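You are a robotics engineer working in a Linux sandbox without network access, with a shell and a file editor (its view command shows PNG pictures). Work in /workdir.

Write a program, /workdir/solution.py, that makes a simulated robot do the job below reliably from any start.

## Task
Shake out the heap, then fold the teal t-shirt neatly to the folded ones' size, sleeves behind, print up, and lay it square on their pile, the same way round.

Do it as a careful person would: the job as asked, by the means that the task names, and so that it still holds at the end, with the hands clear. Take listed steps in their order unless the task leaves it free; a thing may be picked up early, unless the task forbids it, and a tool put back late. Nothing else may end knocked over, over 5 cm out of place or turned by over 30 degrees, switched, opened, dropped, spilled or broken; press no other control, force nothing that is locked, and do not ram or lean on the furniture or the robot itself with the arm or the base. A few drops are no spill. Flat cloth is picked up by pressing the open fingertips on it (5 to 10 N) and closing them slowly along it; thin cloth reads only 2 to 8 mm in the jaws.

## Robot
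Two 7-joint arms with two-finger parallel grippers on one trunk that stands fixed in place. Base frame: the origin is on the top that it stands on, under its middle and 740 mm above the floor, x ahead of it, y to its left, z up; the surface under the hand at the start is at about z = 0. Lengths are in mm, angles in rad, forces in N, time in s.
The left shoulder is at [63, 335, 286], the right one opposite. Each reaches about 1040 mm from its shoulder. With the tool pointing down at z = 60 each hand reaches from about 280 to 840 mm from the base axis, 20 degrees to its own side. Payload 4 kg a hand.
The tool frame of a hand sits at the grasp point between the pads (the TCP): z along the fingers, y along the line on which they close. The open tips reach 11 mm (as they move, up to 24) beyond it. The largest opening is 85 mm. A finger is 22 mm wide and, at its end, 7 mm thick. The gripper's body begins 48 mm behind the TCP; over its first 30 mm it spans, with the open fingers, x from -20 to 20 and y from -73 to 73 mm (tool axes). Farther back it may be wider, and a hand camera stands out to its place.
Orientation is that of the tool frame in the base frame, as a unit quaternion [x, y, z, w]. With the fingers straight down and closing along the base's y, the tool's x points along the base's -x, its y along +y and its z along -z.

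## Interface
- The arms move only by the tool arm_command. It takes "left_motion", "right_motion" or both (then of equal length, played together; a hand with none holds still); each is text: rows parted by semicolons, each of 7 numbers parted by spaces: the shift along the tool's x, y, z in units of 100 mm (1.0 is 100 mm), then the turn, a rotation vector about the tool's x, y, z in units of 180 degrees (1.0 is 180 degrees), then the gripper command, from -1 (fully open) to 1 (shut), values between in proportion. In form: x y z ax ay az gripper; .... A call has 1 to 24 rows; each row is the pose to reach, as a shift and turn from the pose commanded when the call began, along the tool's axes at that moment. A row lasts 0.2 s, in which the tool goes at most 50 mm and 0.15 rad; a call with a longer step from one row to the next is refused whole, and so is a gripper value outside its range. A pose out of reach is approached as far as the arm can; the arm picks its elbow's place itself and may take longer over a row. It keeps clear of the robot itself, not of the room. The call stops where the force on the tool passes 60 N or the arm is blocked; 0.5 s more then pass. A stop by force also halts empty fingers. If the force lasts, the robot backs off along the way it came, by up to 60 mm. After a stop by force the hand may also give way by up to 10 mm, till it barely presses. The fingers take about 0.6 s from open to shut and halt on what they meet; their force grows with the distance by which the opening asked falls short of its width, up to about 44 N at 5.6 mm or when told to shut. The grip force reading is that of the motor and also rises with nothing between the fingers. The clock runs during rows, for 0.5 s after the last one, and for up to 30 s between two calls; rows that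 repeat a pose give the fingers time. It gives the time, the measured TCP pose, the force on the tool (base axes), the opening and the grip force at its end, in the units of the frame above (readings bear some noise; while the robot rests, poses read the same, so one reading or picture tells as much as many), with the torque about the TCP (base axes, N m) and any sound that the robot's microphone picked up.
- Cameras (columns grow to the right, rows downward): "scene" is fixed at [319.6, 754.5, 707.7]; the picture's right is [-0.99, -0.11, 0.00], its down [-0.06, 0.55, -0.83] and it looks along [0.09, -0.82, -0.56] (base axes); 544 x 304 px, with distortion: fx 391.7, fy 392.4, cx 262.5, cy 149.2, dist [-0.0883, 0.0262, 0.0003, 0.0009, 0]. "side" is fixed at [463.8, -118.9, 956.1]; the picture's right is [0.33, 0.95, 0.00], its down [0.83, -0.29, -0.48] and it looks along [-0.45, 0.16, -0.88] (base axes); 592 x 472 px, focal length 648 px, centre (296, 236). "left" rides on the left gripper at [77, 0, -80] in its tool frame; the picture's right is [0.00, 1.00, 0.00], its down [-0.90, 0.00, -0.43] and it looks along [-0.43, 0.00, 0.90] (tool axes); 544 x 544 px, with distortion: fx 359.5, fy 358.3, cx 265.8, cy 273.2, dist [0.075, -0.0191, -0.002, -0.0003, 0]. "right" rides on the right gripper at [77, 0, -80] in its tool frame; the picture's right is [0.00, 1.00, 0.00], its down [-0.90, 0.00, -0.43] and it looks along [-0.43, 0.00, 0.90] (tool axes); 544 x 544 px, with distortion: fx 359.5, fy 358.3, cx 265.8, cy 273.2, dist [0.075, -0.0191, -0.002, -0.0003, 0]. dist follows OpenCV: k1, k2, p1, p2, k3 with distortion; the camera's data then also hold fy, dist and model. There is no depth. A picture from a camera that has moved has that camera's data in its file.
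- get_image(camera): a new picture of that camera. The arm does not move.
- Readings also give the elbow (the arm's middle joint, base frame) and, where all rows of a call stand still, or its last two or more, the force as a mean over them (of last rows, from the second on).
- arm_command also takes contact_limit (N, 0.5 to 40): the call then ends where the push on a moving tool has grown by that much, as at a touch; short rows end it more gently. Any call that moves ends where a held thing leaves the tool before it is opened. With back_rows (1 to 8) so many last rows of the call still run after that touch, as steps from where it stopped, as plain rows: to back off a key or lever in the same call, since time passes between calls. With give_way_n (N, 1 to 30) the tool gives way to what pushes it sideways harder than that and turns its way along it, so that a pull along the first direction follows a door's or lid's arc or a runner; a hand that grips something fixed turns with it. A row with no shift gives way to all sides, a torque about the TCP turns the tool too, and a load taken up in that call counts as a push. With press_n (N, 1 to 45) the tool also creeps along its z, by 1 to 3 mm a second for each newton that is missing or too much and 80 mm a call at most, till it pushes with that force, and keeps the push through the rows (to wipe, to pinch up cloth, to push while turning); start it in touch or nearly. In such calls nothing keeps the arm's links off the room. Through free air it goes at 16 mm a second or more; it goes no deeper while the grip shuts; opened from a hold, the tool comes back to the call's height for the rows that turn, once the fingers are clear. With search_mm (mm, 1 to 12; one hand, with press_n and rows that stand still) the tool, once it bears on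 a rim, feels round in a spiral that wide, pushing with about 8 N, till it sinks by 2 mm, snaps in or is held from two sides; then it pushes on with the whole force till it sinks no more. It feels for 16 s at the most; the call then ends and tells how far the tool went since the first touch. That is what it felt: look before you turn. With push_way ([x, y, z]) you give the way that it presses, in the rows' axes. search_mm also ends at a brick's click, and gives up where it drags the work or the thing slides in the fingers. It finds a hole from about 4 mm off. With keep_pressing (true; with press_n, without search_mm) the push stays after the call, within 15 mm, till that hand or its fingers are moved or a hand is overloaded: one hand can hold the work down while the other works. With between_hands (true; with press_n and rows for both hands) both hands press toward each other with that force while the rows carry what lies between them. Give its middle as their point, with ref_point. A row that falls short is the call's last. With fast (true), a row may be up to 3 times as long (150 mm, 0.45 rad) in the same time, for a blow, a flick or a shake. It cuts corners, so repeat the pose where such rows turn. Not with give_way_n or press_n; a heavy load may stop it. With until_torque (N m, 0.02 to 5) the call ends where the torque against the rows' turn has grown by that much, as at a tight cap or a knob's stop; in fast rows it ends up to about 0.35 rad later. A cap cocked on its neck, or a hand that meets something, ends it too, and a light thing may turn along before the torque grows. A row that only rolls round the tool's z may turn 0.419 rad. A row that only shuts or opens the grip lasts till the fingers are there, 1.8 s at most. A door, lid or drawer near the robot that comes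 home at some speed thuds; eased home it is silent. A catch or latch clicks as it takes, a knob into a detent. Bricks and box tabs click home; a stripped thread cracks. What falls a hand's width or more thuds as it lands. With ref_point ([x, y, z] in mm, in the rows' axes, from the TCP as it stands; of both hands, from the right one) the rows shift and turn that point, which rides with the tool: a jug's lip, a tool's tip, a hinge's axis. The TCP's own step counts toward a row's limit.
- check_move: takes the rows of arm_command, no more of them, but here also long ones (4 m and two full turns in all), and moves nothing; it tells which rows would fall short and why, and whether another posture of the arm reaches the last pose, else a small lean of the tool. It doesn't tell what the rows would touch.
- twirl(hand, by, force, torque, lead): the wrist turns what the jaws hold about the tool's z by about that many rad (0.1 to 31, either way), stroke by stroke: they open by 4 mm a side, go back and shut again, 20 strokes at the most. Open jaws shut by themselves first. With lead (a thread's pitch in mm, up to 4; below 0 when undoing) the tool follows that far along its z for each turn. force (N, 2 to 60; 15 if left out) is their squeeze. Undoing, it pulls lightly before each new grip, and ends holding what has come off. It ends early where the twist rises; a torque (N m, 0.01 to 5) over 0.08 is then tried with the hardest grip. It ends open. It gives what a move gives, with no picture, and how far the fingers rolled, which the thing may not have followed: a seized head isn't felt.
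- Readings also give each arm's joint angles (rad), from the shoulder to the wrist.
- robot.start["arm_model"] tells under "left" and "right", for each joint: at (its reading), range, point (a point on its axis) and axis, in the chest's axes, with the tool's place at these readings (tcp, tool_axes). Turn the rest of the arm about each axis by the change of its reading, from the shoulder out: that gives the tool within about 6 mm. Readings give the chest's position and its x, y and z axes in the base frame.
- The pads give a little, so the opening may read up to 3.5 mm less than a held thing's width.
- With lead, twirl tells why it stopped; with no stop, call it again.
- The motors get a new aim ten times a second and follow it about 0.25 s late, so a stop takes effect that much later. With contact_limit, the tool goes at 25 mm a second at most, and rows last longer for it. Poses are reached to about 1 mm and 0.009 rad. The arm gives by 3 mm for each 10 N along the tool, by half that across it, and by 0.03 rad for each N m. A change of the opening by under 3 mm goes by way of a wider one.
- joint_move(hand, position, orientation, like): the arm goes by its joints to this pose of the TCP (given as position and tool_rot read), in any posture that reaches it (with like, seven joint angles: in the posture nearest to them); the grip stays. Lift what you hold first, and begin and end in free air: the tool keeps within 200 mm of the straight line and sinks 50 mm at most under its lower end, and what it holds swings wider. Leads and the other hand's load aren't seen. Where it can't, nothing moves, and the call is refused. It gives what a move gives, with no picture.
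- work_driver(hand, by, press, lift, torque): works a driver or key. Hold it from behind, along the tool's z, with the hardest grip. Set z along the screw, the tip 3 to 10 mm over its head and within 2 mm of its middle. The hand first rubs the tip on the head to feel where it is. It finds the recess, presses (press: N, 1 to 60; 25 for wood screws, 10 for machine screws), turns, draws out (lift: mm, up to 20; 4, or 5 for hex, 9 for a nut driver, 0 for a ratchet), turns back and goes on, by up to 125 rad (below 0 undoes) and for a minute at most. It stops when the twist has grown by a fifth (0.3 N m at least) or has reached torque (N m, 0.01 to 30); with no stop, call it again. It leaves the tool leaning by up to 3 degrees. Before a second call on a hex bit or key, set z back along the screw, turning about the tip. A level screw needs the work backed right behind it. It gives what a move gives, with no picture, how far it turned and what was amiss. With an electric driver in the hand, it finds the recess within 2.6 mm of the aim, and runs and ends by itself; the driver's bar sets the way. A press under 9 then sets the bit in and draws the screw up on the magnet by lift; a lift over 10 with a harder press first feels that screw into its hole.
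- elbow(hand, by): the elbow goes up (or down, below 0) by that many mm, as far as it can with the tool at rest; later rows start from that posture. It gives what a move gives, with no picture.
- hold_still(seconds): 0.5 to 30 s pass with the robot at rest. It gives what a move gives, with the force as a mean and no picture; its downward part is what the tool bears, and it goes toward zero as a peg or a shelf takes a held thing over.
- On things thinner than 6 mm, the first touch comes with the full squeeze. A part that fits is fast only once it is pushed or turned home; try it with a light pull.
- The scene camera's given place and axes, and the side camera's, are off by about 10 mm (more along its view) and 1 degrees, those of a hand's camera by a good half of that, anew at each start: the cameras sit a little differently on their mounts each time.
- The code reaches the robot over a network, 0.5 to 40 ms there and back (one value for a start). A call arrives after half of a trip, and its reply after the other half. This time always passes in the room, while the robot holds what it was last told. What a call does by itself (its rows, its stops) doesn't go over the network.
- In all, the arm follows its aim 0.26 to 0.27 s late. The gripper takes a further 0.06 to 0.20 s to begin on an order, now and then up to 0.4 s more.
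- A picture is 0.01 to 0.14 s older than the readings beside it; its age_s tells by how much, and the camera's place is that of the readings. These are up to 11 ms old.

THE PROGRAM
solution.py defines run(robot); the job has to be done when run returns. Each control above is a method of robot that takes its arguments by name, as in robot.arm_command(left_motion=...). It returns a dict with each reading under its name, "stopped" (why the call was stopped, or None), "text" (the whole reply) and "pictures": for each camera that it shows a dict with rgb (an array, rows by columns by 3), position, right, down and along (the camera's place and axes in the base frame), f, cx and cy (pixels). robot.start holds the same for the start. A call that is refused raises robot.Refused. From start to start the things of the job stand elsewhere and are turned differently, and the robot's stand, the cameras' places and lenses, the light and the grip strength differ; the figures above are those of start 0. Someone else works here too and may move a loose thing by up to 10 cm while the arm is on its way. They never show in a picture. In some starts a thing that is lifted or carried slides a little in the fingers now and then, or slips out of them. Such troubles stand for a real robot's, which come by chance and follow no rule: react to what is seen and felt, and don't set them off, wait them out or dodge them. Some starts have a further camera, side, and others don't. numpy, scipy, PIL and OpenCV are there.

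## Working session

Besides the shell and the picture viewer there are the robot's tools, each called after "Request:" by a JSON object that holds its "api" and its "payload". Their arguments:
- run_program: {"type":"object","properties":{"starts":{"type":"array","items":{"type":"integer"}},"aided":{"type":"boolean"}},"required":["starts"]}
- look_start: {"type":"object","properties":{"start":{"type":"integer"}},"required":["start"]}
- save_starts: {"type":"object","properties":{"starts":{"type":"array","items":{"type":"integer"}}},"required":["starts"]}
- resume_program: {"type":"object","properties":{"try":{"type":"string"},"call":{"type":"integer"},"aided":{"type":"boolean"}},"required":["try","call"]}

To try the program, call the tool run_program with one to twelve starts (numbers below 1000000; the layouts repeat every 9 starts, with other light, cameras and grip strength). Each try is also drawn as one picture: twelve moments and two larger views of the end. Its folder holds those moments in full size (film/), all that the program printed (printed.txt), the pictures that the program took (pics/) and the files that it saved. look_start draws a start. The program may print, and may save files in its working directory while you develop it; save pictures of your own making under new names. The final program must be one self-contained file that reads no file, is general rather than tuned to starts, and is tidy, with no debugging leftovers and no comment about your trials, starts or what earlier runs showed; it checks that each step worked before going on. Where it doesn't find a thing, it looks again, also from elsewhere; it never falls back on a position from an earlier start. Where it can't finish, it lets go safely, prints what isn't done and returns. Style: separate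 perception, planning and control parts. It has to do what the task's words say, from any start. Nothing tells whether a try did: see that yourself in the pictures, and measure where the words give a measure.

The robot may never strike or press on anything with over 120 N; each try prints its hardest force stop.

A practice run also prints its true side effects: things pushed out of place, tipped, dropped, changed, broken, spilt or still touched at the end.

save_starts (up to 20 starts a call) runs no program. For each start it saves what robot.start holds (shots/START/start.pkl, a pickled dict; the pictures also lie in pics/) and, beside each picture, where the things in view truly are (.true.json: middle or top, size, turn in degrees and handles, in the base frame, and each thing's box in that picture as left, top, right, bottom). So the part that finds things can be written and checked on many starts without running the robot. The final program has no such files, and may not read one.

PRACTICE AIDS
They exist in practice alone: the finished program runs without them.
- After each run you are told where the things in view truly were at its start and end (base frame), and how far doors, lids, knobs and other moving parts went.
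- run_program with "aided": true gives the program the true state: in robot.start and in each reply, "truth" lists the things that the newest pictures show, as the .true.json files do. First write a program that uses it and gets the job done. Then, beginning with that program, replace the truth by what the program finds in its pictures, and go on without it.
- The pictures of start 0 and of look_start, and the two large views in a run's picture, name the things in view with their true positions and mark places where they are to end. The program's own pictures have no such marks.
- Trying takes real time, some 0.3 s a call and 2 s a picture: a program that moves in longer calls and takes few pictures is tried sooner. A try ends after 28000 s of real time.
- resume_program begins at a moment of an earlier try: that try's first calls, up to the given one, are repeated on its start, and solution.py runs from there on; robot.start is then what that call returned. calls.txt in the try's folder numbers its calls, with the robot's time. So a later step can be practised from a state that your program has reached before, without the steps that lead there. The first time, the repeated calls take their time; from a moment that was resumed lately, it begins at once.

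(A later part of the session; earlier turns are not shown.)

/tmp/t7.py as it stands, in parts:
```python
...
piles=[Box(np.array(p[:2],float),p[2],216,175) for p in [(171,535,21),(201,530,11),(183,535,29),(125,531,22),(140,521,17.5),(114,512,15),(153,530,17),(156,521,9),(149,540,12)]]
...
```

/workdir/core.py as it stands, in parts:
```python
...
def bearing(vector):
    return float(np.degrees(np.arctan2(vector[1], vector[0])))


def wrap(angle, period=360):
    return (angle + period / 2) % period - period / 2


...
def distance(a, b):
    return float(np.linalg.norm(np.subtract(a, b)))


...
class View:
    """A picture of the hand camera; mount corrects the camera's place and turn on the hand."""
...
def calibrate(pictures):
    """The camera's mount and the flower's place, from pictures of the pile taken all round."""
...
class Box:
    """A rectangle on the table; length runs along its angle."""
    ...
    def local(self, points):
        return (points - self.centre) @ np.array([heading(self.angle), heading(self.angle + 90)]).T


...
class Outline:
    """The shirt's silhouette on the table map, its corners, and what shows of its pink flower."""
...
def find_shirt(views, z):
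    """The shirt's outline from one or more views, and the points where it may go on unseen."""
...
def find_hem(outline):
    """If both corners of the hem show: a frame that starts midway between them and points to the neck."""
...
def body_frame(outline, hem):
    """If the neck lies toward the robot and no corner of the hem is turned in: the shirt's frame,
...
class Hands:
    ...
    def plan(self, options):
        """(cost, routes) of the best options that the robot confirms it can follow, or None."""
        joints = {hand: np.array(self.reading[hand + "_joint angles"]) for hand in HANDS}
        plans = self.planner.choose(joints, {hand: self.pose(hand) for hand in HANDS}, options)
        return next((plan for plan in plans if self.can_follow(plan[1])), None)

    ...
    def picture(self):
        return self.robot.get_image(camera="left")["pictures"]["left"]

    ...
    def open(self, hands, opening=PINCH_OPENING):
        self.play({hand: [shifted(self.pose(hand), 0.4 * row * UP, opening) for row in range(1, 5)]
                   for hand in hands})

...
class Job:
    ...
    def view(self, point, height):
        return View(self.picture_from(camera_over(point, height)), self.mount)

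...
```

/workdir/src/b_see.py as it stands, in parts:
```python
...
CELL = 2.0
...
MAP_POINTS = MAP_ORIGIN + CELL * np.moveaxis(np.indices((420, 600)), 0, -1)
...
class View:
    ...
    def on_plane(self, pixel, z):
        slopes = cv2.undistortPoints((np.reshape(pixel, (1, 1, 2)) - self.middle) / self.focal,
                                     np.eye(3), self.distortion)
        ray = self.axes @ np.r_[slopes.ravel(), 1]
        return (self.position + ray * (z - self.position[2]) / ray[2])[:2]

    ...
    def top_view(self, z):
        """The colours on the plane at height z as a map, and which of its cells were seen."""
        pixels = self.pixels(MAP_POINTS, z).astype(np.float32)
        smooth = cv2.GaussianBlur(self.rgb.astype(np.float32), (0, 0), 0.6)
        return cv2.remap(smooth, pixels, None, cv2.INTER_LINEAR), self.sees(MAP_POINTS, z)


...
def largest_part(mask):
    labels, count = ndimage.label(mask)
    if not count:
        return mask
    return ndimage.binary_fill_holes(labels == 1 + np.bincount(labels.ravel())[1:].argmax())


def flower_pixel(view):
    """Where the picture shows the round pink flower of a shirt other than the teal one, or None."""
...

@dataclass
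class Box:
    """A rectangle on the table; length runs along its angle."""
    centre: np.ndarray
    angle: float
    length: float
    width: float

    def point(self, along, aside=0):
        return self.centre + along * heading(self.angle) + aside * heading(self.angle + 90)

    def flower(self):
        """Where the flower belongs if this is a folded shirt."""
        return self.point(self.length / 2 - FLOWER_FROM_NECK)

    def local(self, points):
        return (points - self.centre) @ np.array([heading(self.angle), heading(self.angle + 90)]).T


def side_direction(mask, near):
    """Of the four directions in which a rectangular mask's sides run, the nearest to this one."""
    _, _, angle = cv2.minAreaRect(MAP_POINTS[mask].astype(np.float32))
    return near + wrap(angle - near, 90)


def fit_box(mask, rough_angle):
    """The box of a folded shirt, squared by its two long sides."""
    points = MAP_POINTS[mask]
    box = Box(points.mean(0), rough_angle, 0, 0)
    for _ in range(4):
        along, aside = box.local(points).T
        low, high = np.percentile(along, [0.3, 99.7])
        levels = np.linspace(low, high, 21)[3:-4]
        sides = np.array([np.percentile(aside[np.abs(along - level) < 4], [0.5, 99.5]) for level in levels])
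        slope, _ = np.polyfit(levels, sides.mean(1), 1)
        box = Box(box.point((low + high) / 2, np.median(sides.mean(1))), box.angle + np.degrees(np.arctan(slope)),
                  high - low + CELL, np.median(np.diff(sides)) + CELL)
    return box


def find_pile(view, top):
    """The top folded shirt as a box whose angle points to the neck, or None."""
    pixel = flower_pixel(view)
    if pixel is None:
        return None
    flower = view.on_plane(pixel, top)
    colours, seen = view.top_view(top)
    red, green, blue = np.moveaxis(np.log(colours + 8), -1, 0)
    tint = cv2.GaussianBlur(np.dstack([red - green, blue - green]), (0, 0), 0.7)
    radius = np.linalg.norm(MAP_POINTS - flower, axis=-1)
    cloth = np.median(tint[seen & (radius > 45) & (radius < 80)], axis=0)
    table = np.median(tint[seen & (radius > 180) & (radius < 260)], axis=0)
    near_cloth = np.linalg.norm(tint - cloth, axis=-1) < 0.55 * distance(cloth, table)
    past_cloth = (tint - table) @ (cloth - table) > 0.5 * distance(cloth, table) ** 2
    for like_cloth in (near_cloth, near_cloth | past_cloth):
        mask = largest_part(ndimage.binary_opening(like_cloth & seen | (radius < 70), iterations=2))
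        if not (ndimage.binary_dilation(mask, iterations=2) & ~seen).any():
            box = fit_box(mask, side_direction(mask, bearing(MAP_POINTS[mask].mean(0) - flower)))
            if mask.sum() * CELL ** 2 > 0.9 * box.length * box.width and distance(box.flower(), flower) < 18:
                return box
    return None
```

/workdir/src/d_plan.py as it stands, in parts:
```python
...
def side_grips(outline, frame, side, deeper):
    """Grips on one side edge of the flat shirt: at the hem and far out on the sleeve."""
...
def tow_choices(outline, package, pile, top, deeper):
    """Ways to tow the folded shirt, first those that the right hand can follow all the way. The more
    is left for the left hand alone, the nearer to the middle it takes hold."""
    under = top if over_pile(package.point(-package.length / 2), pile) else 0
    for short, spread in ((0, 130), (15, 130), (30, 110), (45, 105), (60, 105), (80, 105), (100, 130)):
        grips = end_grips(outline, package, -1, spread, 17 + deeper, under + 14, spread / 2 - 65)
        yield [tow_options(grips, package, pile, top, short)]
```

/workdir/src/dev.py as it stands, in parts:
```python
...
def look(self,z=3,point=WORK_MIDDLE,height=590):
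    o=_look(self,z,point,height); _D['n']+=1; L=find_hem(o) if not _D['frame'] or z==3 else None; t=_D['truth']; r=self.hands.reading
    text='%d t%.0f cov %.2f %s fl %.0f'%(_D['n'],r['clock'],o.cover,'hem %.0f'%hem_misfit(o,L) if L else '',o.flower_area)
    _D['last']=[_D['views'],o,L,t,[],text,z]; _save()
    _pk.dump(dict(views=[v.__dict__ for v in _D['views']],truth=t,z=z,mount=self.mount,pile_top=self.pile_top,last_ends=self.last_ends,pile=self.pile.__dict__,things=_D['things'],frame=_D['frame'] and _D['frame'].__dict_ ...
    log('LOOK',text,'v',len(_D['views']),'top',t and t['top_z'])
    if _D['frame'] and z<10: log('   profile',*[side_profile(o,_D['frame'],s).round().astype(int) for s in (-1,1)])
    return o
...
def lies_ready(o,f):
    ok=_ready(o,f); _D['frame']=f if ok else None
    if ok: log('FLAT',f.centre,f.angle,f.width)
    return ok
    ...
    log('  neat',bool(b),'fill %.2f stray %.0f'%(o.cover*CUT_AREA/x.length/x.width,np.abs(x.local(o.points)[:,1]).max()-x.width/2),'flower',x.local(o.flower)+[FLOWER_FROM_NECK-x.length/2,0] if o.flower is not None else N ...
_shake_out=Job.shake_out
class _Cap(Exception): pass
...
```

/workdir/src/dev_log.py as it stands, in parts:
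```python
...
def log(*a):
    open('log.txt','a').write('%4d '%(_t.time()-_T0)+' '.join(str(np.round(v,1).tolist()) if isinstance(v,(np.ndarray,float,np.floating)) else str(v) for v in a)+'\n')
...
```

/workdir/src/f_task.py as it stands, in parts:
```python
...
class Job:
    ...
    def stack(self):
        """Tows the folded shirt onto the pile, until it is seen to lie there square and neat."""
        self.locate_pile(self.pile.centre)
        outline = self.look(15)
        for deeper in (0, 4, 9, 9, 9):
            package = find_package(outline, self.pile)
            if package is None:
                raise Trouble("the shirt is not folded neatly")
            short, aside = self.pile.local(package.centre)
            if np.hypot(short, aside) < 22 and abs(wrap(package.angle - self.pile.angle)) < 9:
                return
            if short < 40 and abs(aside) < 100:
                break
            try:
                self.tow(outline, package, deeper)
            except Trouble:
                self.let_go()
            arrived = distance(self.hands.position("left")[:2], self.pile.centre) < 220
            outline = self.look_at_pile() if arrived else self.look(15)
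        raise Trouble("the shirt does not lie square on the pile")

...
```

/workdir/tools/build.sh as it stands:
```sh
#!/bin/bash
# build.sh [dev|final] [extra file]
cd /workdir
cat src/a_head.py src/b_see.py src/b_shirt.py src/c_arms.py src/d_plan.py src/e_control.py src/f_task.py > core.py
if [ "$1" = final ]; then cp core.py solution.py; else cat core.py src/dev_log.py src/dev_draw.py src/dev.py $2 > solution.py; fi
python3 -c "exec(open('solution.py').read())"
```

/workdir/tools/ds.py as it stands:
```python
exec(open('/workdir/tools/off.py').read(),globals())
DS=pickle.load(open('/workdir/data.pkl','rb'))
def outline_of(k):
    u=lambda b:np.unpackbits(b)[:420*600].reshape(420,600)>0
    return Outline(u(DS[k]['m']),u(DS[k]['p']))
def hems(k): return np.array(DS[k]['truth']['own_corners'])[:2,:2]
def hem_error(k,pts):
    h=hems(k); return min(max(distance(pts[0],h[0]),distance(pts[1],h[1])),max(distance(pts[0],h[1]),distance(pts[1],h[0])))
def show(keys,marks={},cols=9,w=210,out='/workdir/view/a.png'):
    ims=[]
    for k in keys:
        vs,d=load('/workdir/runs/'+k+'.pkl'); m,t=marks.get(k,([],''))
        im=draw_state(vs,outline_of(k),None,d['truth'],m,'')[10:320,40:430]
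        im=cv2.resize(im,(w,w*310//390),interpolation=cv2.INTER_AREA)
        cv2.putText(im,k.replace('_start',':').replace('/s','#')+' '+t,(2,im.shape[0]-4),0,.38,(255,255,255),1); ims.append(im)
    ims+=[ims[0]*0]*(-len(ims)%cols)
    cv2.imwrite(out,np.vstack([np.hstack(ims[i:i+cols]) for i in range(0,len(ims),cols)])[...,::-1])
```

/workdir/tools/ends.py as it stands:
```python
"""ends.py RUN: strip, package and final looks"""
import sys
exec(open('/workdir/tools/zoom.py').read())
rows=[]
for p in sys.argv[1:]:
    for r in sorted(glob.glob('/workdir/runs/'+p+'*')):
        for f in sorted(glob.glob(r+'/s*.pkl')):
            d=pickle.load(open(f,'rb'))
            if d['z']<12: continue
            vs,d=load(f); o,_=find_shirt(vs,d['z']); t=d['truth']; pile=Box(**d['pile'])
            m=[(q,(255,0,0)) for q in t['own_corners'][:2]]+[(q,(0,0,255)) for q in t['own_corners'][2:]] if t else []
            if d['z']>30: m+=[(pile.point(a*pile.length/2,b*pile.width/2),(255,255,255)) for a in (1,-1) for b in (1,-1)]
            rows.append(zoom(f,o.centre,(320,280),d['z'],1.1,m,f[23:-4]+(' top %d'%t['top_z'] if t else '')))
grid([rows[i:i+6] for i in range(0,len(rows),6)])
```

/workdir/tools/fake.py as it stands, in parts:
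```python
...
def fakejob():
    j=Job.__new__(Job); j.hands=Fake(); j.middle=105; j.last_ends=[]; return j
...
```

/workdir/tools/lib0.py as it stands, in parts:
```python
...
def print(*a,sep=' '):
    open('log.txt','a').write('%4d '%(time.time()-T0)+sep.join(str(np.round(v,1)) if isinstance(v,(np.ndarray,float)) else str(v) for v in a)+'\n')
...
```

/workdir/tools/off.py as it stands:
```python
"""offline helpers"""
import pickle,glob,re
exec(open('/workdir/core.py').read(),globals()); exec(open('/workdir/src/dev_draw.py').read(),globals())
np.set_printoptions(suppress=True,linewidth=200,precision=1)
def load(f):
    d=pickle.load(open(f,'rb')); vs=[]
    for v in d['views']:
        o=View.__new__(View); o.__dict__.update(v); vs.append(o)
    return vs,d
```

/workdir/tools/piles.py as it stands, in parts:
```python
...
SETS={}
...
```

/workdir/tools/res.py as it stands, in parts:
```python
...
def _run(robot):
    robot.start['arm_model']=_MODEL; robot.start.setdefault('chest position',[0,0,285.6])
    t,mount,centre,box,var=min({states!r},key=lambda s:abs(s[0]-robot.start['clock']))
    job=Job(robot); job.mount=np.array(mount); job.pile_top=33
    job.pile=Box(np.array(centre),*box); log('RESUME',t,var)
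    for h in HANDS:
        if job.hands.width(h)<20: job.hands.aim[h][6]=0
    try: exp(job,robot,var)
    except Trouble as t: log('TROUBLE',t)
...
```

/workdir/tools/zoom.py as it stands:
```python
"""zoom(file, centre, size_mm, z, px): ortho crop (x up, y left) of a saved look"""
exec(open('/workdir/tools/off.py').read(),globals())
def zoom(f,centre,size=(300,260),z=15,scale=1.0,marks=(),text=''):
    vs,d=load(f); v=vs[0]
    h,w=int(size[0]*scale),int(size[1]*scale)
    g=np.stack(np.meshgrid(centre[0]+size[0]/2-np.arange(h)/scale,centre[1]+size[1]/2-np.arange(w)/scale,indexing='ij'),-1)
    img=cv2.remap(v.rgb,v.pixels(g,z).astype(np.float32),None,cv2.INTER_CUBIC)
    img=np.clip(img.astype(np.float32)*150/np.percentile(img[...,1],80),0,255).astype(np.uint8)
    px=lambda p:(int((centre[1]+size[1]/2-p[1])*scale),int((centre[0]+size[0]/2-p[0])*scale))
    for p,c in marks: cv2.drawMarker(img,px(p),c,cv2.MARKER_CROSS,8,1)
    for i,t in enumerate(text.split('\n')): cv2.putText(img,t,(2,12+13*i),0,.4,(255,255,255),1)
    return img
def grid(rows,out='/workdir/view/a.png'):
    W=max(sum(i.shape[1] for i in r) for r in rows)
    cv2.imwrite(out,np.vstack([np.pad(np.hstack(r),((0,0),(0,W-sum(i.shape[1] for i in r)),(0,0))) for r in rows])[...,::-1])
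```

```bash
cd /workdir && python3 - <<'EOF'
def sub(f,a,b):
    s=open(f).read(); assert s.count(a)==1,(f,a,s.count(a)); open(f,'w').write(s.replace(a,b))
f='src/b_see.py'; s=open(f).read(); i=s.index('def find_pile')
s=s[:i]+'''@dataclass
class Pile(Box):
    """The top folded shirt; the angle points to its neck. cloth and table are their tints."""
    cloth: np.ndarray
    table: np.ndarray


def tint_map(view, z):
    """Like the top view, but with colours as tints, which shadows hardly change."""
    colours, seen = view.top_view(z)
    red, green, blue = np.moveaxis(np.log(colours + 8), -1, 0)
    return cv2.GaussianBlur(np.dstack([red - green, blue - green]), (0, 0), 0.7), seen


def like_cloth(tint, cloth, table):
    return np.linalg.norm(tint - cloth, axis=-1) < 0.55 * distance(cloth, table)


def find_pile(view, top):
    pixel = flower_pixel(view)
    if pixel is None:
        return None
    flower = view.on_plane(pixel, top)
    tint, seen = tint_map(view, top)
    radius = np.linalg.norm(MAP_POINTS - flower, axis=-1)
    cloth = np.median(tint[seen & (radius > 45) & (radius < 80)], axis=0)
    table = np.median(tint[seen & (radius > 180) & (radius < 260)], axis=0)
    near_cloth = like_cloth(tint, cloth, table)
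    past_cloth = (tint - table) @ (cloth - table) > 0.5 * distance(cloth, table) ** 2
    for cells in (near_cloth, near_cloth | past_cloth):
        mask = largest_part(ndimage.binary_opening(cells & seen | (radius < 70), iterations=2))
        if not (ndimage.binary_dilation(mask, iterations=2) & ~seen).any():
            box = fit_box(mask, side_direction(mask, bearing(MAP_POINTS[mask].mean(0) - flower)))
            if mask.sum() * CELL ** 2 > 0.9 * box.length * box.width and distance(box.flower(), flower) < 18:
                return Pile(**vars(box), cloth=cloth, table=table)
    return None


def bare_share(view, pile, top, cover):
    """How much of the pile's top shirt shows beside the cover, which is a mask."""
    tint, seen = tint_map(view, top)
    near = np.linalg.norm(MAP_POINTS - pile.centre, axis=-1) < pile.length
    bare = ndimage.binary_opening(like_cloth(tint, pile.cloth, pile.table) & seen & near & ~cover, iterations=2)
    return largest_part(bare).sum() * CELL ** 2 / (pile.length * pile.width)
'''
open(f,'w').write(s)
EOF
tools/build.sh dev; cat /tmp/p3.py | head -30; cat tools/piles.py | head -20; ls runs/029_start33/pics | tail -30 | grep png | tr '\n' ' '
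```

```text
exec(open('/workdir/tools/piles.py').read())
for k,(b,fs) in SETS.items():
    if k<'027': continue
    res=[]
    for gain in (1,1.08,1.15):
        P=[cam.load(f) for f in fs]
        for p in P: p['rgb']=np.clip(p['rgb']*float(gain),0,255).astype(np.uint8)
        c=calibrate(P[:4]); s=''.join('-' if flower_pixel(View(p)) is None else 'o' for p in P)
        pile=c and find_pile(View(P[4],c[0]),c[1][2])
        res.append(s+(' z%.0f (%+.0f %+.0f) %+.1f %.0fx%.0f f%.0f'%(c[1][2],*b.local(pile.centre),pile.angle-b.angle,pile.length,pile.width,distance(pile.flower(),c[1][:2])) if pile else ' NONE'))
    print(k[9:],' | '.join(res))
"""all hand pictures of the untouched pile with the truth"""
exec(open('/workdir/tools/off.py').read(),globals())
import sys,os; sys.path.insert(0,'/workdir/tools'); import cam
SETS={}
for r in sorted(glob.glob('/workdir/runs/0*')):
    n=int(r[14:17])
    if n not in (11,27) and n<29: continue
    if os.path.exists(r+'/things.pkl'): th=pickle.load(open(r+'/things.pkl','rb'))
    elif os.path.exists(r+'/s01.pkl'): th=pickle.load(open(r+'/s01.pkl','rb')).get('things')
    else: th=None
    t=(th or {}).get('folded yellow t-shirt')
    if r.endswith('029_start41'): t=dict(centre=[117,516,31],yaw=-76)
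    fs=sorted(glob.glob(r+'/pics/*_left.png'))[1:6]
    if t and len(fs)==5: SETS[r[14:]]=(Box(np.array(t['centre'][:2],float),t['yaw']+90,216,175),fs)
214_left.png 217_left.png 220_left.png 229_left.png 232_left.png 236_left.png 239_left.png 249_left.png 253_left.png 256_left.png 259_left.png 268_left.png 271_left.png 275_left.png 278_left.png 
```

```bash
cd /workdir && cat > /tmp/p4.py <<'EOF'
exec(open('/workdir/tools/piles.py').read())
for k,(b,fs) in SETS.items():
    if k[:3] not in ('027','029'): continue
    P=[cam.load(f) for f in fs]; c=calibrate(P[:4]); pile=c and find_pile(View(P[4],c[0]),c[1][2])
    if not pile: continue
    for f in sorted(glob.glob('/workdir/runs/'+k+'/s*.pkl')):
        vs,d=load(f)
        if d['z']>40 and d['truth']['centre'][1]>450:
            o,_=find_shirt(vs,d['z'])
            print(k,f[-7:],'bare %.2f'%bare_share(vs[0],pile,c[1][2],o.mask),'free %.2f'%bare_share(View(P[4],c[0]),pile,c[1][2],o.mask&False),'yellow moved %.0f'%distance(d['things']['folded yellow t-shirt']['centre'][:2],b.centre),'teal-yellow %.0f'%distance(d['things']['folded yellow t-shirt']['centre'][:2],d['truth']['centre'][:2])); break
EOF
python3 /tmp/p4.py; cat /tmp/t7.py; python3 /tmp/t7.py | cut -c1-220
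```

```text
027_start18 s13.pkl bare 0.00 free 0.97 yellow moved 9 teal-yellow 7
027_start21 s09.pkl bare 0.16 free 0.97 yellow moved 0 teal-yellow 36
027_start24 s15.pkl bare 0.01 free 0.97 yellow moved 4 teal-yellow 7
027_start27 s09.pkl bare 0.01 free 0.97 yellow moved 1 teal-yellow 15
027_start28 s16.pkl bare 0.00 free 0.97 yellow moved 2 teal-yellow 11
029_start31 s15.pkl bare 0.12 free 0.97 yellow moved 25 teal-yellow 28
029_start32 s17.pkl bare 0.01 free 0.96 yellow moved 6 teal-yellow 8
029_start33 s10.pkl bare 0.18 free 0.97 yellow moved 46 teal-yellow 48
029_start35 s10.pkl bare 0.03 free 0.97 yellow moved 23 teal-yellow 18
029_start36 s10.pkl bare 0.07 free 0.97 yellow moved 31 teal-yellow 21
029_start38 s11.pkl bare 0.14 free 0.97 yellow moved 49 teal-yellow 38
029_start40 s09.pkl bare 0.00 free 0.97 yellow moved 1 teal-yellow 9
import sys
exec(open('/workdir/tools/off.py').read()); exec(open('/workdir/tools/fake.py').read())
j=fakejob()
piles=[Box(np.array(p[:2],float),p[2],216,175) for p in [(171,535,21),(201,530,11),(183,535,29),(125,531,22),(140,521,17.5),(114,512,15),(153,530,17),(156,521,9),(149,540,12)]]
pk=Box(np.array([368.,115]),0,220,184)
for pile in piles[int(sys.argv[1])::2]:
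  for al,ar in ((65,-65),(52,-52),(38,-67),(25,-75)):
    out=[]
    for run_up in (190,150):
      for short in (0,15,30,45,60,90):
        grips={'left':Grip(pk.point(-93,al),0,14),'right':Grip(pk.point(-93,ar),0,14)}
        p=j.hands.plan(tow_options(grips,pk,pile,42,run_up,short))
        if p: out.append((run_up,short,round(p[0]),p[1]['right'][-3,4:6].round().tolist(),p[1]['left'][-3,4:6].round().tolist())); break
    print(pile.centre,pile.angle,(al,ar),*out,flush=True)Traceback (most recent call last):
  File "/tmp/t7.py", line 6, in <module>
    for pile in piles[int(sys.argv[1])::2]:
                          ~~~~~~~~^^^
IndexError: list index out of range
```

```bash
cd /workdir && python3 - <<'EOF'
def sub(f,a,b):
    s=open(f).read(); assert s.count(a)==1,(f,a,s.count(a)); open(f,'w').write(s.replace(a,b))
sub('src/f_task.py','''            if np.hypot(short, aside) < 22 and abs(wrap(package.angle - self.pile.angle)) < 9:
                return
''','''            if np.hypot(short, aside) < 22 and abs(wrap(package.angle - self.pile.angle)) < 9:
                if bare_share(View(self.hands.picture(), self.mount), self.pile, self.pile_top, outline.mask) < 0.15:
                    return
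''')
sub('src/dev.py','''_shake_out=Job.shake_out''','''_bare=bare_share
def bare_share(*a):
    b=_bare(*a); log('  bare %.2f'%b); return b
_shake_out=Job.shake_out''')
sub('src/dev.py','pile=self.pile.__dict__','pile=dict(self.pile.__dict__)')
sub('src/dev.py','CAP=420','CAP=480')
sub('tools/res.py',"job.pile=Box(np.array(centre),*box)","job.pile=Pile(np.array(centre),*box,np.array([.2,-.9]),np.array([.3,-.4]))")
EOF
tools/build.sh dev; cat > /tmp/t7.py <<'EOF'
import sys,multiprocessing as mp
exec(open('/workdir/tools/off.py').read()); exec(open('/workdir/tools/fake.py').read())
piles=[Box(np.array(p[:2],float),p[2],216,175) for p in [(171,535,21),(201,530,11),(183,535,29),(125,531,22),(140,521,17.5),(114,512,15),(153,530,17),(156,521,9),(149,540,12)]]
def one(a):
    pile,(x,y,ang)=a; j=fakejob(); pk=Box(np.array([x,y],float),ang,220,174); al,asd=np.moveaxis(pk.local(MAP_POINTS),-1,0)
    m=(np.abs(asd)<87)&(np.abs(al)<110); o=Outline(m,m&False); t=time.process_time()
    for k,ch in enumerate(tow_choices(o,pk,pile,42,0)):
        p=j.hands.plan(ch[0])
        if p: return '%s %s %s alt %d cost %d t %.0f'%(pile.centre,pile.angle,(x,y,ang),k,p[0],time.process_time()-t)
    return '%s %s none'%(pile.centre,(x,y,ang))
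with mp.Pool(2) as p: print('\n'.join(p.map(one,[(pl,pk) for pl in piles for pk in ((395,110,0),(380,135,-8),(375,90,5))])))
EOF
time python3 /tmp/t7.py; cat /tmp/t8.py | head -30
```

```text
[171. 535.] 21 (395, 110, 0) alt 0 cost 63 t 1
[171. 535.] 21 (380, 135, -8) alt 0 cost 66 t 1
[171. 535.] 21 (375, 90, 5) alt 0 cost 63 t 1
[201. 530.] 11 (395, 110, 0) alt 0 cost 47 t 1
[201. 530.] 11 (380, 135, -8) alt 0 cost 46 t 1
[201. 530.] 11 (375, 90, 5) alt 0 cost 48 t 1
[183. 535.] 29 (395, 110, 0) alt 0 cost 92 t 2
[183. 535.] 29 (380, 135, -8) alt 0 cost 91 t 2
[183. 535.] 29 (375, 90, 5) alt 0 cost 93 t 2
[125. 531.] 22 (395, 110, 0) alt 2 cost 96 t 3
[125. 531.] 22 (380, 135, -8) alt 2 cost 94 t 3
[125. 531.] 22 (375, 90, 5) alt 2 cost 96 t 3
[140. 521.] 17.5 (395, 110, 0) alt 2 cost 88 t 3
[140. 521.] 17.5 (380, 135, -8) alt 2 cost 88 t 3
[140. 521.] 17.5 (375, 90, 5) alt 2 cost 88 t 3
[114. 512.] 15 (395, 110, 0) alt 4 cost 91 t 4
[114. 512.] 15 (380, 135, -8) alt 4 cost 91 t 5
[114. 512.] 15 (375, 90, 5) alt 4 cost 93 t 4
[153. 530.] 17 (395, 110, 0) alt 1 cost 74 t 2
[153. 530.] 17 (380, 135, -8) alt 1 cost 73 t 2
[153. 530.] 17 (375, 90, 5) alt 1 cost 73 t 2
[156. 521.] 9 (395, 110, 0) alt 1 cost 83 t 2
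[156. 521.] 9 (380, 135, -8) alt 1 cost 82 t 3
[156. 521.] 9 (375, 90, 5) alt 1 cost 83 t 2
[149. 540.] 12 (395, 110, 0) alt 0 cost 79 t 1
[149. 540.] 12 (380, 135, -8) alt 0 cost 81 t 1
[149. 540.] 12 (375, 90, 5) alt 0 cost 79 t 1
exec(open('/workdir/tools/ds.py').read()); exec(open('/workdir/tools/fake.py').read())
import sys,collections
class F(Fake):
    def take_posture(s,h,t):
        Fake.take_posture(s,h,t); s.reading[h+'_elbow']=s.elbow(h); return True
    def play(s,paths,**k):
        if 'contact_limit' in k and len(paths['left'])>12: return
        for h,p in paths.items():
            q=s.reading[h+'_joint angles'][None]
            for x in p:
                q,_=s.planner.arms[h].solve(q,np.array(x)[None],3); s.reading[h+'_joint angles']=q[0]
                if h=='right': s.worst=min(s.worst,s.elbow(h)[1])
            s.aim[h]=np.array(p[-1]); s.reading[h+'_elbow']=s.elbow(h)
def job():
    j=Job.__new__(Job); j.hands=F(); j.hands.worst=0; j.last_ends=[]; j.spreads=0; j.held_hem=False; j.pile=Box(np.array([150.,530]),17,216,175); j.pile_top=34; return j
keys=[k for k in DS if k.startswith('027')][int(sys.argv[1])::6]
for k in keys:
    j=job(); j.last_ends=DS[k]['last_ends']; o=outline_of(k); j.look=lambda *a:o; t=time.process_time(); what=[]
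    sp=j.spread; j.spread=lambda r,h:(what.append('hem' if h else 'spread'),sp(r,h))[1]
    try: r=j.shake_out(0)
    except Trouble as e: r=e
    print(k,'FLAT' if isinstance(r,tuple) else r,what,'%.1fs'%(time.process_time()-t),j.hands.worst,flush=True)
if sys.argv[1]=='0':
  for pile in [Box(np.array(p[:2],float),p[2],216,175) for p in [(171,535,21),(114,512,15),(125,531,22)]]:
    vs,d=load('/workdir/runs/027_start27/s08.pkl'); o,_=find_shirt(vs,15); m=np.roll(o.mask,-55,0); o=Outline(m,m&False); pk=fit_box(m,0)
    j=job(); j.pile=pile; op=j.hands.open; j.hands.open=lambda h,*a:(print('open',[(x,j.hands.pose(x).round().tolist()) for x in h]),op(h,*a)); t=time.process_time(); j.tow(o,pk,0); print(pk,time.process_time()-t)
real	0m30.225s
user	0m55.697s
sys	0m2.489s
```

```bash
cd /workdir && sed -i 's/CAP=480/CAP=560/' src/dev.py && tools/build.sh dev && sed -i 's/j.held_hem=False/j.hem_holds=1/; s/k.startswith(.027.)/k.startswith("029")/' /tmp/t8.py && (python3 /tmp/t8.py 1 & python3 /tmp/t8.py 2; wait) | cut -c1-100 | awk '{print $2,$3,$4}' | sed 's/[0-9.]*s$//' | sort | uniq -c; cat > /tmp/s3.py <<'EOF'
exec(open('/workdir/tools/ds.py').read()); exec(open('/workdir/tools/fake.py').read())
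j=fakejob()
for k in DS:
    if k[:3] not in ('027','029'): continue
    o=outline_of(k); f=body_frame(o,find_hem(o))
    if f and lies_ready(o,f):
        print(k,*[[f.local(g.point).round().astype(int).tolist() for g in side_grips(o,f,s,0)] for s in (-1,1)],round(f.width/2))
EOF
python3 /tmp/s3.py; cp -r src old/src_v5
```

```text
      4 FLAT [] 
     12 None ['hem'] 
     10 None ['spread'] 
      6 None [] 
027_start18/s09 [[17, -146], [352, -188]] [[26, 142], [346, 192]] 159
027_start19/s07 [[24, -141], [338, -213]] [[27, 139], [321, 209]] 156
027_start20/s07 [[24, -139], [348, -199]] [[19, 142], [364, 175]] 157
027_start21/s05 [[23, -144], [342, -190]] [[34, 144], [322, 182]] 158
027_start24/s08 [[18, -145], [349, -191]] [[29, 143], [360, 171]] 159
027_start24/s11 [[20, -125], [347, -182]] [[25, 121], [348, 160]] 146
027_start25/s05 [[18, -130], [355, -159]] [[32, 134], [338, 173]] 153
027_start27/s05 [[21, -145], [329, -194]] [[32, 141], [355, 155]] 159
027_start28/s07 [[24, -134], [341, -171]] [[26, 138], [360, 192]] 156
027_start28/s12 [[27, -141], [345, -208]] [[27, 139], [351, 188]] 156
027_start29/s05 [[21, -140], [321, -207]] [[21, 142], [355, 194]] 160
029_start31/s11 [[33, -141], [340, -181]] [[21, 143], [329, 200]] 158
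029_start32/s13 [[21, -138], [355, -171]] [[24, 140], [356, 178]] 158
029_start33/s05 [[18, -143], [332, -194]] [[35, 140], [334, 155]] 155
029_start34/s06 [[17, -141], [352, -185]] [[22, 143], [323, 174]] 158
029_start35/s06 [[23, -145], [362, -170]] [[23, 141], [323, 163]] 156
029_start36/s06 [[21, -146], [343, -175]] [[24, 144], [347, 166]] 160
029_start37/s09 [[20, -139], [336, -200]] [[25, 145], [358, 189]] 161
029_start38/s07 [[15, -137], [338, -187]] [[23, 128], [322, 173]] 157
029_start39/s05 [[21, -147], [357, -174]] [[24, 147], [322, 166]] 159
029_start39/s11 [[24, -132], [344, -166]] [[29, 136], [345, 200]] 153
029_start40/s05 [[19, -143], [336, -212]] [[30, 141], [320, 186]] 158
```

Request:
{"api": "run_program", "payload": {"starts": [42,43,44,45,46,47,48,49,50,51,52,53], "aided": true}}

```text
start 42: the program ran to its end; ended at 304 s after 141 calls; force stops 0; side effects: none; picture: runs/034_start42/film.png
truly, at the start (base frame, mm): teal t-shirt middle [204.0, 22.0, 32.0], its own corners (two of the hem, then the upper outer ends) [[200.0, 101.0, 1.0], [209.0, 29.0, 1.0], [106.0, -27.0, 1.0], [281.0, 77.0, 1.0]], the middle of its top edge [182.0, -62.0, 5.0], 20% lying open; shirt basket middle [338.0, -310.0, 25.0], turned 179.0 degrees
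truly, at the end (base frame, mm): teal t-shirt middle [149.0, 528.0, 56.0], its own corners (two of the hem, then the upper outer ends) [[215.0, 581.0, 52.0], [227.0, 501.0, 51.0], [180.0, 475.0, 50.0], [144.0, 590.0, 51.0]], the middle of its top edge [254.0, 572.0, 43.0], 28% lying open; shirt basket middle [338.0, -310.0, 25.0], turned 179.0 degrees; folded yellow t-shirt middle [156.0, 531.0, 31.0], turned -75.0 degrees; folded pink t-shirt middle [154.0, 540.0, 10.0], turned -78.0 degrees

start 43: the program ran to its end; ended at 412 s after 177 calls; force stops 0; side effects: none; picture: runs/034_start43/film.png
truly, at the start (base frame, mm): teal t-shirt middle [186.0, 28.0, 32.0], its own corners (two of the hem, then the upper outer ends) [[190.0, -51.0, 1.0], [181.0, 21.0, 1.0], [284.0, 78.0, 1.0], [109.0, -27.0, 1.0]], the middle of its top edge [208.0, 112.0, 5.0], 20% lying open; shirt basket middle [374.0, -313.0, 25.0], turned -177.0 degrees; folded yellow t-shirt middle [159.0, 522.0, 31.0], turned -83.0 degrees
truly, at the end (base frame, mm): teal t-shirt middle [151.0, 529.0, 55.0], its own corners (two of the hem, then the upper outer ends) [[232.0, 556.0, 49.0], [248.0, 511.0, 52.0], [184.0, 493.0, 57.0], [117.0, 592.0, 51.0]], the middle of its top edge [261.0, 551.0, 43.0], 27% lying open; shirt basket middle [374.0, -313.0, 25.0], turned -177.0 degrees; folded yellow t-shirt middle [159.0, 522.0, 31.0], turned -83.0 degrees; folded pink t-shirt middle [159.0, 530.0, 10.0], turned -86.0 degrees

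start 44: the program ran to its end; ended at 398 s after 179 calls; force stops 0; side effects: none; picture: runs/034_start44/film.png
truly, at the start (base frame, mm): teal t-shirt middle [204.0, 22.0, 32.0], its own corners (two of the hem, then the upper outer ends) [[200.0, 101.0, 1.0], [209.0, 29.0, 1.0], [106.0, -27.0, 1.0], [281.0, 77.0, 1.0]], the middle of its top edge [182.0, -62.0, 5.0], 20% lying open; shirt basket middle [337.0, -283.0, 25.0], turned 173.0 degrees
truly, at the end (base frame, mm): teal t-shirt middle [147.0, 541.0, 56.0], its own corners (two of the hem, then the upper outer ends) [[235.0, 591.0, 53.0], [232.0, 520.0, 55.0], [187.0, 463.0, 55.0], [109.0, 604.0, 51.0]], the middle of its top edge [253.0, 568.0, 45.0], 28% lying open; shirt basket middle [337.0, -283.0, 25.0], turned 173.0 degrees; folded yellow t-shirt middle [151.0, 541.0, 31.0], turned -80.0 degrees; folded pink t-shirt middle [150.0, 550.0, 10.0], turned -83.0 degrees

start 45: the program ran to its end; ended at 565 s after 263 calls; force stops 0; side effects: none; picture: runs/034_start45/film.png
truly, at the start (base frame, mm): teal t-shirt middle [204.0, 22.0, 32.0], its own corners (two of the hem, then the upper outer ends) [[200.0, 101.0, 1.0], [209.0, 29.0, 1.0], [106.0, -27.0, 1.0], [281.0, 77.0, 1.0]], the middle of its top edge [182.0, -62.0, 5.0], 20% lying open; shirt basket middle [361.0, -305.0, 25.0], turned 178.0 degrees
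truly, at the end (base frame, mm): teal t-shirt middle [168.0, 521.0, 54.0], its own corners (two of the hem, then the upper outer ends) [[246.0, 544.0, 53.0], [267.0, 522.0, 49.0], [196.0, 572.0, 52.0], [215.0, 521.0, 66.0]], the middle of its top edge [270.0, 560.0, 48.0], 27% lying open; shirt basket middle [361.0, -305.0, 25.0], turned 178.0 degrees; folded yellow t-shirt middle [174.0, 535.0, 31.0], turned -70.0 degrees; folded pink t-shirt middle [172.0, 540.0, 10.0], turned -73.0 degrees

start 46: the program ran to its end; ended at 570 s after 266 calls; force stops 0; side effects: none; picture: runs/034_start46/film.png
truly, at the start (base frame, mm): teal t-shirt middle [204.0, 22.0, 32.0], its own corners (two of the hem, then the upper outer ends) [[200.0, 101.0, 1.0], [209.0, 29.0, 1.0], [106.0, -27.0, 1.0], [281.0, 77.0, 1.0]], the middle of its top edge [182.0, -62.0, 5.0], 20% lying open; shirt basket middle [394.0, -295.0, 25.0], turned -169.0 degrees
truly, at the end (base frame, mm): teal t-shirt middle [432.0, 86.0, 13.0], its own corners (two of the hem, then the upper outer ends) [[599.0, 75.0, 17.0], [603.0, 118.0, 8.0], [405.0, 99.0, 1.0], [287.0, 105.0, 28.0]], the middle of its top edge [303.0, 61.0, 10.0], 57% lying open; shirt basket middle [394.0, -295.0, 25.0], turned -169.0 degrees

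start 47: the program ran to its end; ended at 563 s after 244 calls; force stops 0; side effects: none; picture: runs/034_start47/film.png
truly, at the start (base frame, mm): teal t-shirt middle [204.0, 22.0, 32.0], its own corners (two of the hem, then the upper outer ends) [[200.0, 101.0, 1.0], [209.0, 29.0, 1.0], [106.0, -27.0, 1.0], [281.0, 77.0, 1.0]], the middle of its top edge [182.0, -62.0, 5.0], 20% lying open; shirt basket middle [372.0, -285.0, 25.0], turned 166.0 degrees
truly, at the end (base frame, mm): teal t-shirt middle [456.0, 97.0, 5.0], its own corners (two of the hem, then the upper outer ends) [[666.0, 252.0, 5.0], [664.0, 9.0, 4.0], [370.0, -134.0, 19.0], [355.0, 262.0, 1.0]], the middle of its top edge [262.0, 79.0, 2.0], 90% lying open; shirt basket middle [372.0, -285.0, 25.0], turned 166.0 degrees

start 48: the program ran to its end; ended at 317 s after 148 calls; force stops 0; side effects: none; picture: runs/034_start48/film.png
truly, at the start (base frame, mm): teal t-shirt middle [186.0, 28.0, 32.0], its own corners (two of the hem, then the upper outer ends) [[190.0, -51.0, 1.0], [181.0, 21.0, 1.0], [284.0, 78.0, 1.0], [109.0, -27.0, 1.0]], the middle of its top edge [208.0, 112.0, 5.0], 20% lying open; shirt basket middle [342.0, -279.0, 25.0], turned 168.0 degrees
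truly, at the end (base frame, mm): teal t-shirt middle [122.0, 534.0, 55.0], its own corners (two of the hem, then the upper outer ends) [[199.0, 567.0, 56.0], [217.0, 520.0, 58.0], [132.0, 507.0, 60.0], [107.0, 576.0, 51.0]], the middle of its top edge [220.0, 581.0, 47.0], 28% lying open; shirt basket middle [342.0, -279.0, 25.0], turned 168.0 degrees; folded yellow t-shirt middle [128.0, 533.0, 31.0], turned -70.0 degrees; folded pink t-shirt middle [126.0, 538.0, 10.0], turned -73.0 degrees

start 49: the program ran to its end; ended at 307 s after 141 calls; force stops 0; side effects: none; picture: runs/034_start49/film.png
truly, at the start (base frame, mm): teal t-shirt middle [186.0, 28.0, 32.0], its own corners (two of the hem, then the upper outer ends) [[190.0, -51.0, 1.0], [181.0, 21.0, 1.0], [284.0, 77.0, 1.0], [109.0, -27.0, 1.0]], the middle of its top edge [208.0, 112.0, 5.0], 20% lying open; shirt basket middle [344.0, -294.0, 25.0], turned 173.0 degrees
truly, at the end (base frame, mm): teal t-shirt middle [150.0, 516.0, 55.0], its own corners (two of the hem, then the upper outer ends) [[203.0, 570.0, 57.0], [229.0, 505.0, 58.0], [199.0, 437.0, 51.0], [197.0, 496.0, 62.0]], the middle of its top edge [263.0, 551.0, 29.0], 29% lying open; shirt basket middle [344.0, -294.0, 25.0], turned 173.0 degrees; folded yellow t-shirt middle [143.0, 522.0, 31.0], turned -75.0 degrees; folded pink t-shirt middle [142.0, 531.0, 10.0], turned -77.0 degrees

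start 50: the program ran to its end; ended at 294 s after 269 calls; force stops 0; side effects: none; picture: runs/034_start50/film.png
truly, at the start (base frame, mm): teal t-shirt middle [186.0, 28.0, 32.0], its own corners (two of the hem, then the upper outer ends) [[190.0, -51.0, 1.0], [181.0, 21.0, 1.0], [284.0, 78.0, 1.0], [109.0, -27.0, 1.0]], the middle of its top edge [208.0, 112.0, 5.0], 20% lying open; shirt basket middle [379.0, -313.0, 25.0], turned -176.0 degrees
truly, at the end (base frame, mm): teal t-shirt middle [464.0, 73.0, 8.0], its own corners (two of the hem, then the upper outer ends) [[672.0, 209.0, 5.0], [690.0, -44.0, 2.0], [385.0, -15.0, 1.0], [308.0, 162.0, 27.0]], the middle of its top edge [290.0, 58.0, 12.0], 79% lying open; shirt basket middle [379.0, -313.0, 25.0], turned -176.0 degrees
Not done: the teal t-shirt does not lie folded on the pile; the arms found no way

start 51: the program ran to its end; ended at 592 s after 266 calls; force stops 0; side effects: none; picture: runs/034_start51/film.png
truly, at the start (base frame, mm): teal t-shirt middle [204.0, 22.0, 32.0], its own corners (two of the hem, then the upper outer ends) [[200.0, 101.0, 1.0], [209.0, 29.0, 1.0], [106.0, -27.0, 1.0], [281.0, 77.0, 1.0]], the middle of its top edge [182.0, -62.0, 5.0], 20% lying open; shirt basket middle [338.0, -310.0, 25.0], turned 179.0 degrees
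truly, at the end (base frame, mm): teal t-shirt middle [432.0, 127.0, 6.0], its own corners (two of the hem, then the upper outer ends) [[334.0, 363.0, 21.0], [595.0, 314.0, 8.0], [604.0, -55.0, 7.0], [269.0, 111.0, 1.0]], the middle of its top edge [385.0, -60.0, 3.0], 88% lying open; shirt basket middle [338.0, -310.0, 25.0], turned 179.0 degrees

start 52: the program ran to its end; ended at 573 s after 264 calls; force stops 0; side effects: none; picture: runs/034_start52/film.png
truly, at the start (base frame, mm): teal t-shirt middle [186.0, 28.0, 32.0], its own corners (two of the hem, then the upper outer ends) [[190.0, -51.0, 1.0], [181.0, 21.0, 1.0], [284.0, 78.0, 1.0], [109.0, -27.0, 1.0]], the middle of its top edge [208.0, 112.0, 5.0], 20% lying open; shirt basket middle [374.0, -313.0, 25.0], turned -177.0 degrees
truly, at the end (base frame, mm): teal t-shirt middle [390.0, 106.0, 5.0], its own corners (two of the hem, then the upper outer ends) [[609.0, 272.0, 3.0], [610.0, -43.0, 2.0], [284.0, -66.0, 1.0], [283.0, 271.0, 1.0]], the middle of its top edge [195.0, 105.0, 2.0], 93% lying open; shirt basket middle [374.0, -313.0, 25.0], turned -177.0 degrees

start 53: the program ran to its end; ended at 300 s after 141 calls; force stops 0; side effects: none; picture: runs/034_start53/film.png
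truly, at the start (base frame, mm): teal t-shirt middle [204.0, 22.0, 32.0], its own corners (two of the hem, then the upper outer ends) [[200.0, 101.0, 1.0], [209.0, 29.0, 1.0], [106.0, -27.0, 1.0], [281.0, 77.0, 1.0]], the middle of its top edge [182.0, -62.0, 5.0], 20% lying open; shirt basket middle [337.0, -283.0, 25.0], turned 173.0 degrees
truly, at the end (base frame, mm): teal t-shirt middle [147.0, 538.0, 55.0], its own corners (two of the hem, then the upper outer ends) [[233.0, 580.0, 53.0], [237.0, 511.0, 50.0], [179.0, 482.0, 58.0], [125.0, 610.0, 51.0]], the middle of its top edge [259.0, 562.0, 43.0], 28% lying open; shirt basket middle [337.0, -283.0, 25.0], turned 173.0 degrees
```

```bash
cd /workdir; for s in 42 43 44 45 46 47 48 49 50 51 52 53; do echo "== $s"; grep -E "TROUBLE|FLAT|CAPPED|CRASH|ELBOW|MOVED|bare|REFUSED|CHECK" runs/034_start$s/log.txt | cut -c1-130 | uniq -c -f1 | head -16; done; python3 tools/ends.py 034
```

```text
== 42
      1  926 FLAT [616.2, 115.0] -177.4 313.8
      1 1733   bare 0.00
== 43
      1 1685 FLAT [612.2, 107.8] -178.4 316.5
      1 2523   bare 0.00
== 44
      1  491 TROUBLE the cloth slipped out of the jaws
      1 1453 FLAT [619.7, 111.3] -178.7 313.3
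      2 1917   CHECK right hand would fall short: row 12 (row 12: the arm would meet the robot's body; short by 17.0 mm and 0.0 rad; anoth
      1 1919   CHECK right hand would fall short: row 12 (row 12: the arm would meet the robot's body; short by 6.0 mm and 0.0 rad; anothe
      1 2332   bare 0.00
== 45
      1 1291 TROUBLE the cloth slipped out of the jaws
      1 2500 FLAT [633.2, 103.8] -178.2 309.6
      1 3303   bare 0.00
== 46
      1  486 TROUBLE the cloth slipped out of the jaws
      1 2165 FLAT [619.6, 108.2] 179.6 315.4
      1 2940 TROUBLE the shirt does not lie square on the pile
      1 3352   CHECK right hand would fall short: row 2 (row 2: the arm would meet the other arm; short by 113.0 mm and 0.559 rad; another
      1 3530 CAPPED
== 47
      1 2995 TROUBLE a hand did not get to the cloth
      1 3126 TROUBLE a pinch caught no cloth
      1 3126 CAPPED
== 48
      1  764   ELBOW [231.8, -335.9, 668.1] [439.3, -108.8, 280.8, -179.9, 0.0, -0.3, 30.0]
      1  972 FLAT [609.8, 107.5] -179.0 319.2
      1 1463   CHECK right hand would fall short: row 11 (row 11: the arm would meet the robot's body; short by 12.0 mm and 0.017 rad; ano
      2 1465   CHECK right hand would fall short: row 11 (row 11: the arm would meet the robot's body; short by 11.0 mm and 0.017 rad; ano
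      1 1873   bare 0.00
== 49
      1 1140 FLAT [612.0, 112.6] -177.2 317.4
      1 1922   bare 0.00
== 50
      2  982   posture left [66.4, 329.6, 708.4] [66.4, 329.6, 708.4]  REFUSED
      1  982 TROUBLE the arms found no way
      2  989   posture left [65.0, 327.9, 706.7] [65.0, 327.9, 706.7]  REFUSED
      1  989 TROUBLE the arms found no way
      2  994   posture left [68.2, 333.5, 709.0] [68.2, 333.5, 709.0]  REFUSED
      1  994 TROUBLE the arms found no way
      2  999   posture left [69.9, 328.0, 706.6] [69.9, 328.0, 706.6]  REFUSED
      1  999 TROUBLE the arms found no way
      2 1004   posture left [66.3, 330.8, 706.4] [66.3, 330.8, 706.4]  REFUSED
      1 1004 TROUBLE the arms found no way
      2 1008   posture left [68.8, 329.1, 704.7] [68.8, 329.1, 704.7]  REFUSED
      1 1008 TROUBLE the arms found no way
      2 1013   posture left [69.6, 331.8, 710.5] [69.6, 331.8, 710.5]  REFUSED
      1 1013 TROUBLE the arms found no way
      2 1017   posture left [66.8, 330.5, 707.9] [66.8, 330.5, 707.9]  REFUSED
      1 1017 TROUBLE the arms found no way
== 51
      1 3204 CAPPED
== 52
      1 1663 FLAT [612.6, 108.7] 178.3 313.5
      1 2043 TROUBLE stopped in row 3 (left hand): the held thing left the tool; the commanded pose is now the measured one
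      1 3164 CAPPED
== 53
      1 1043 FLAT [628.5, 97.9] 178.9 313.5
      1 1899   bare 0.00Traceback (most recent call last):
  File "/workdir/tools/ends.py", line 10, in <module>
    vs,d=load(f); o,_=find_shirt(vs,d['z']); t=d['truth']; pile=Box(**d['pile'])
                                                                ~~~^^^^^^^^^^^^^
TypeError: Box.__init__() got an unexpected keyword argument 'cloth'
```

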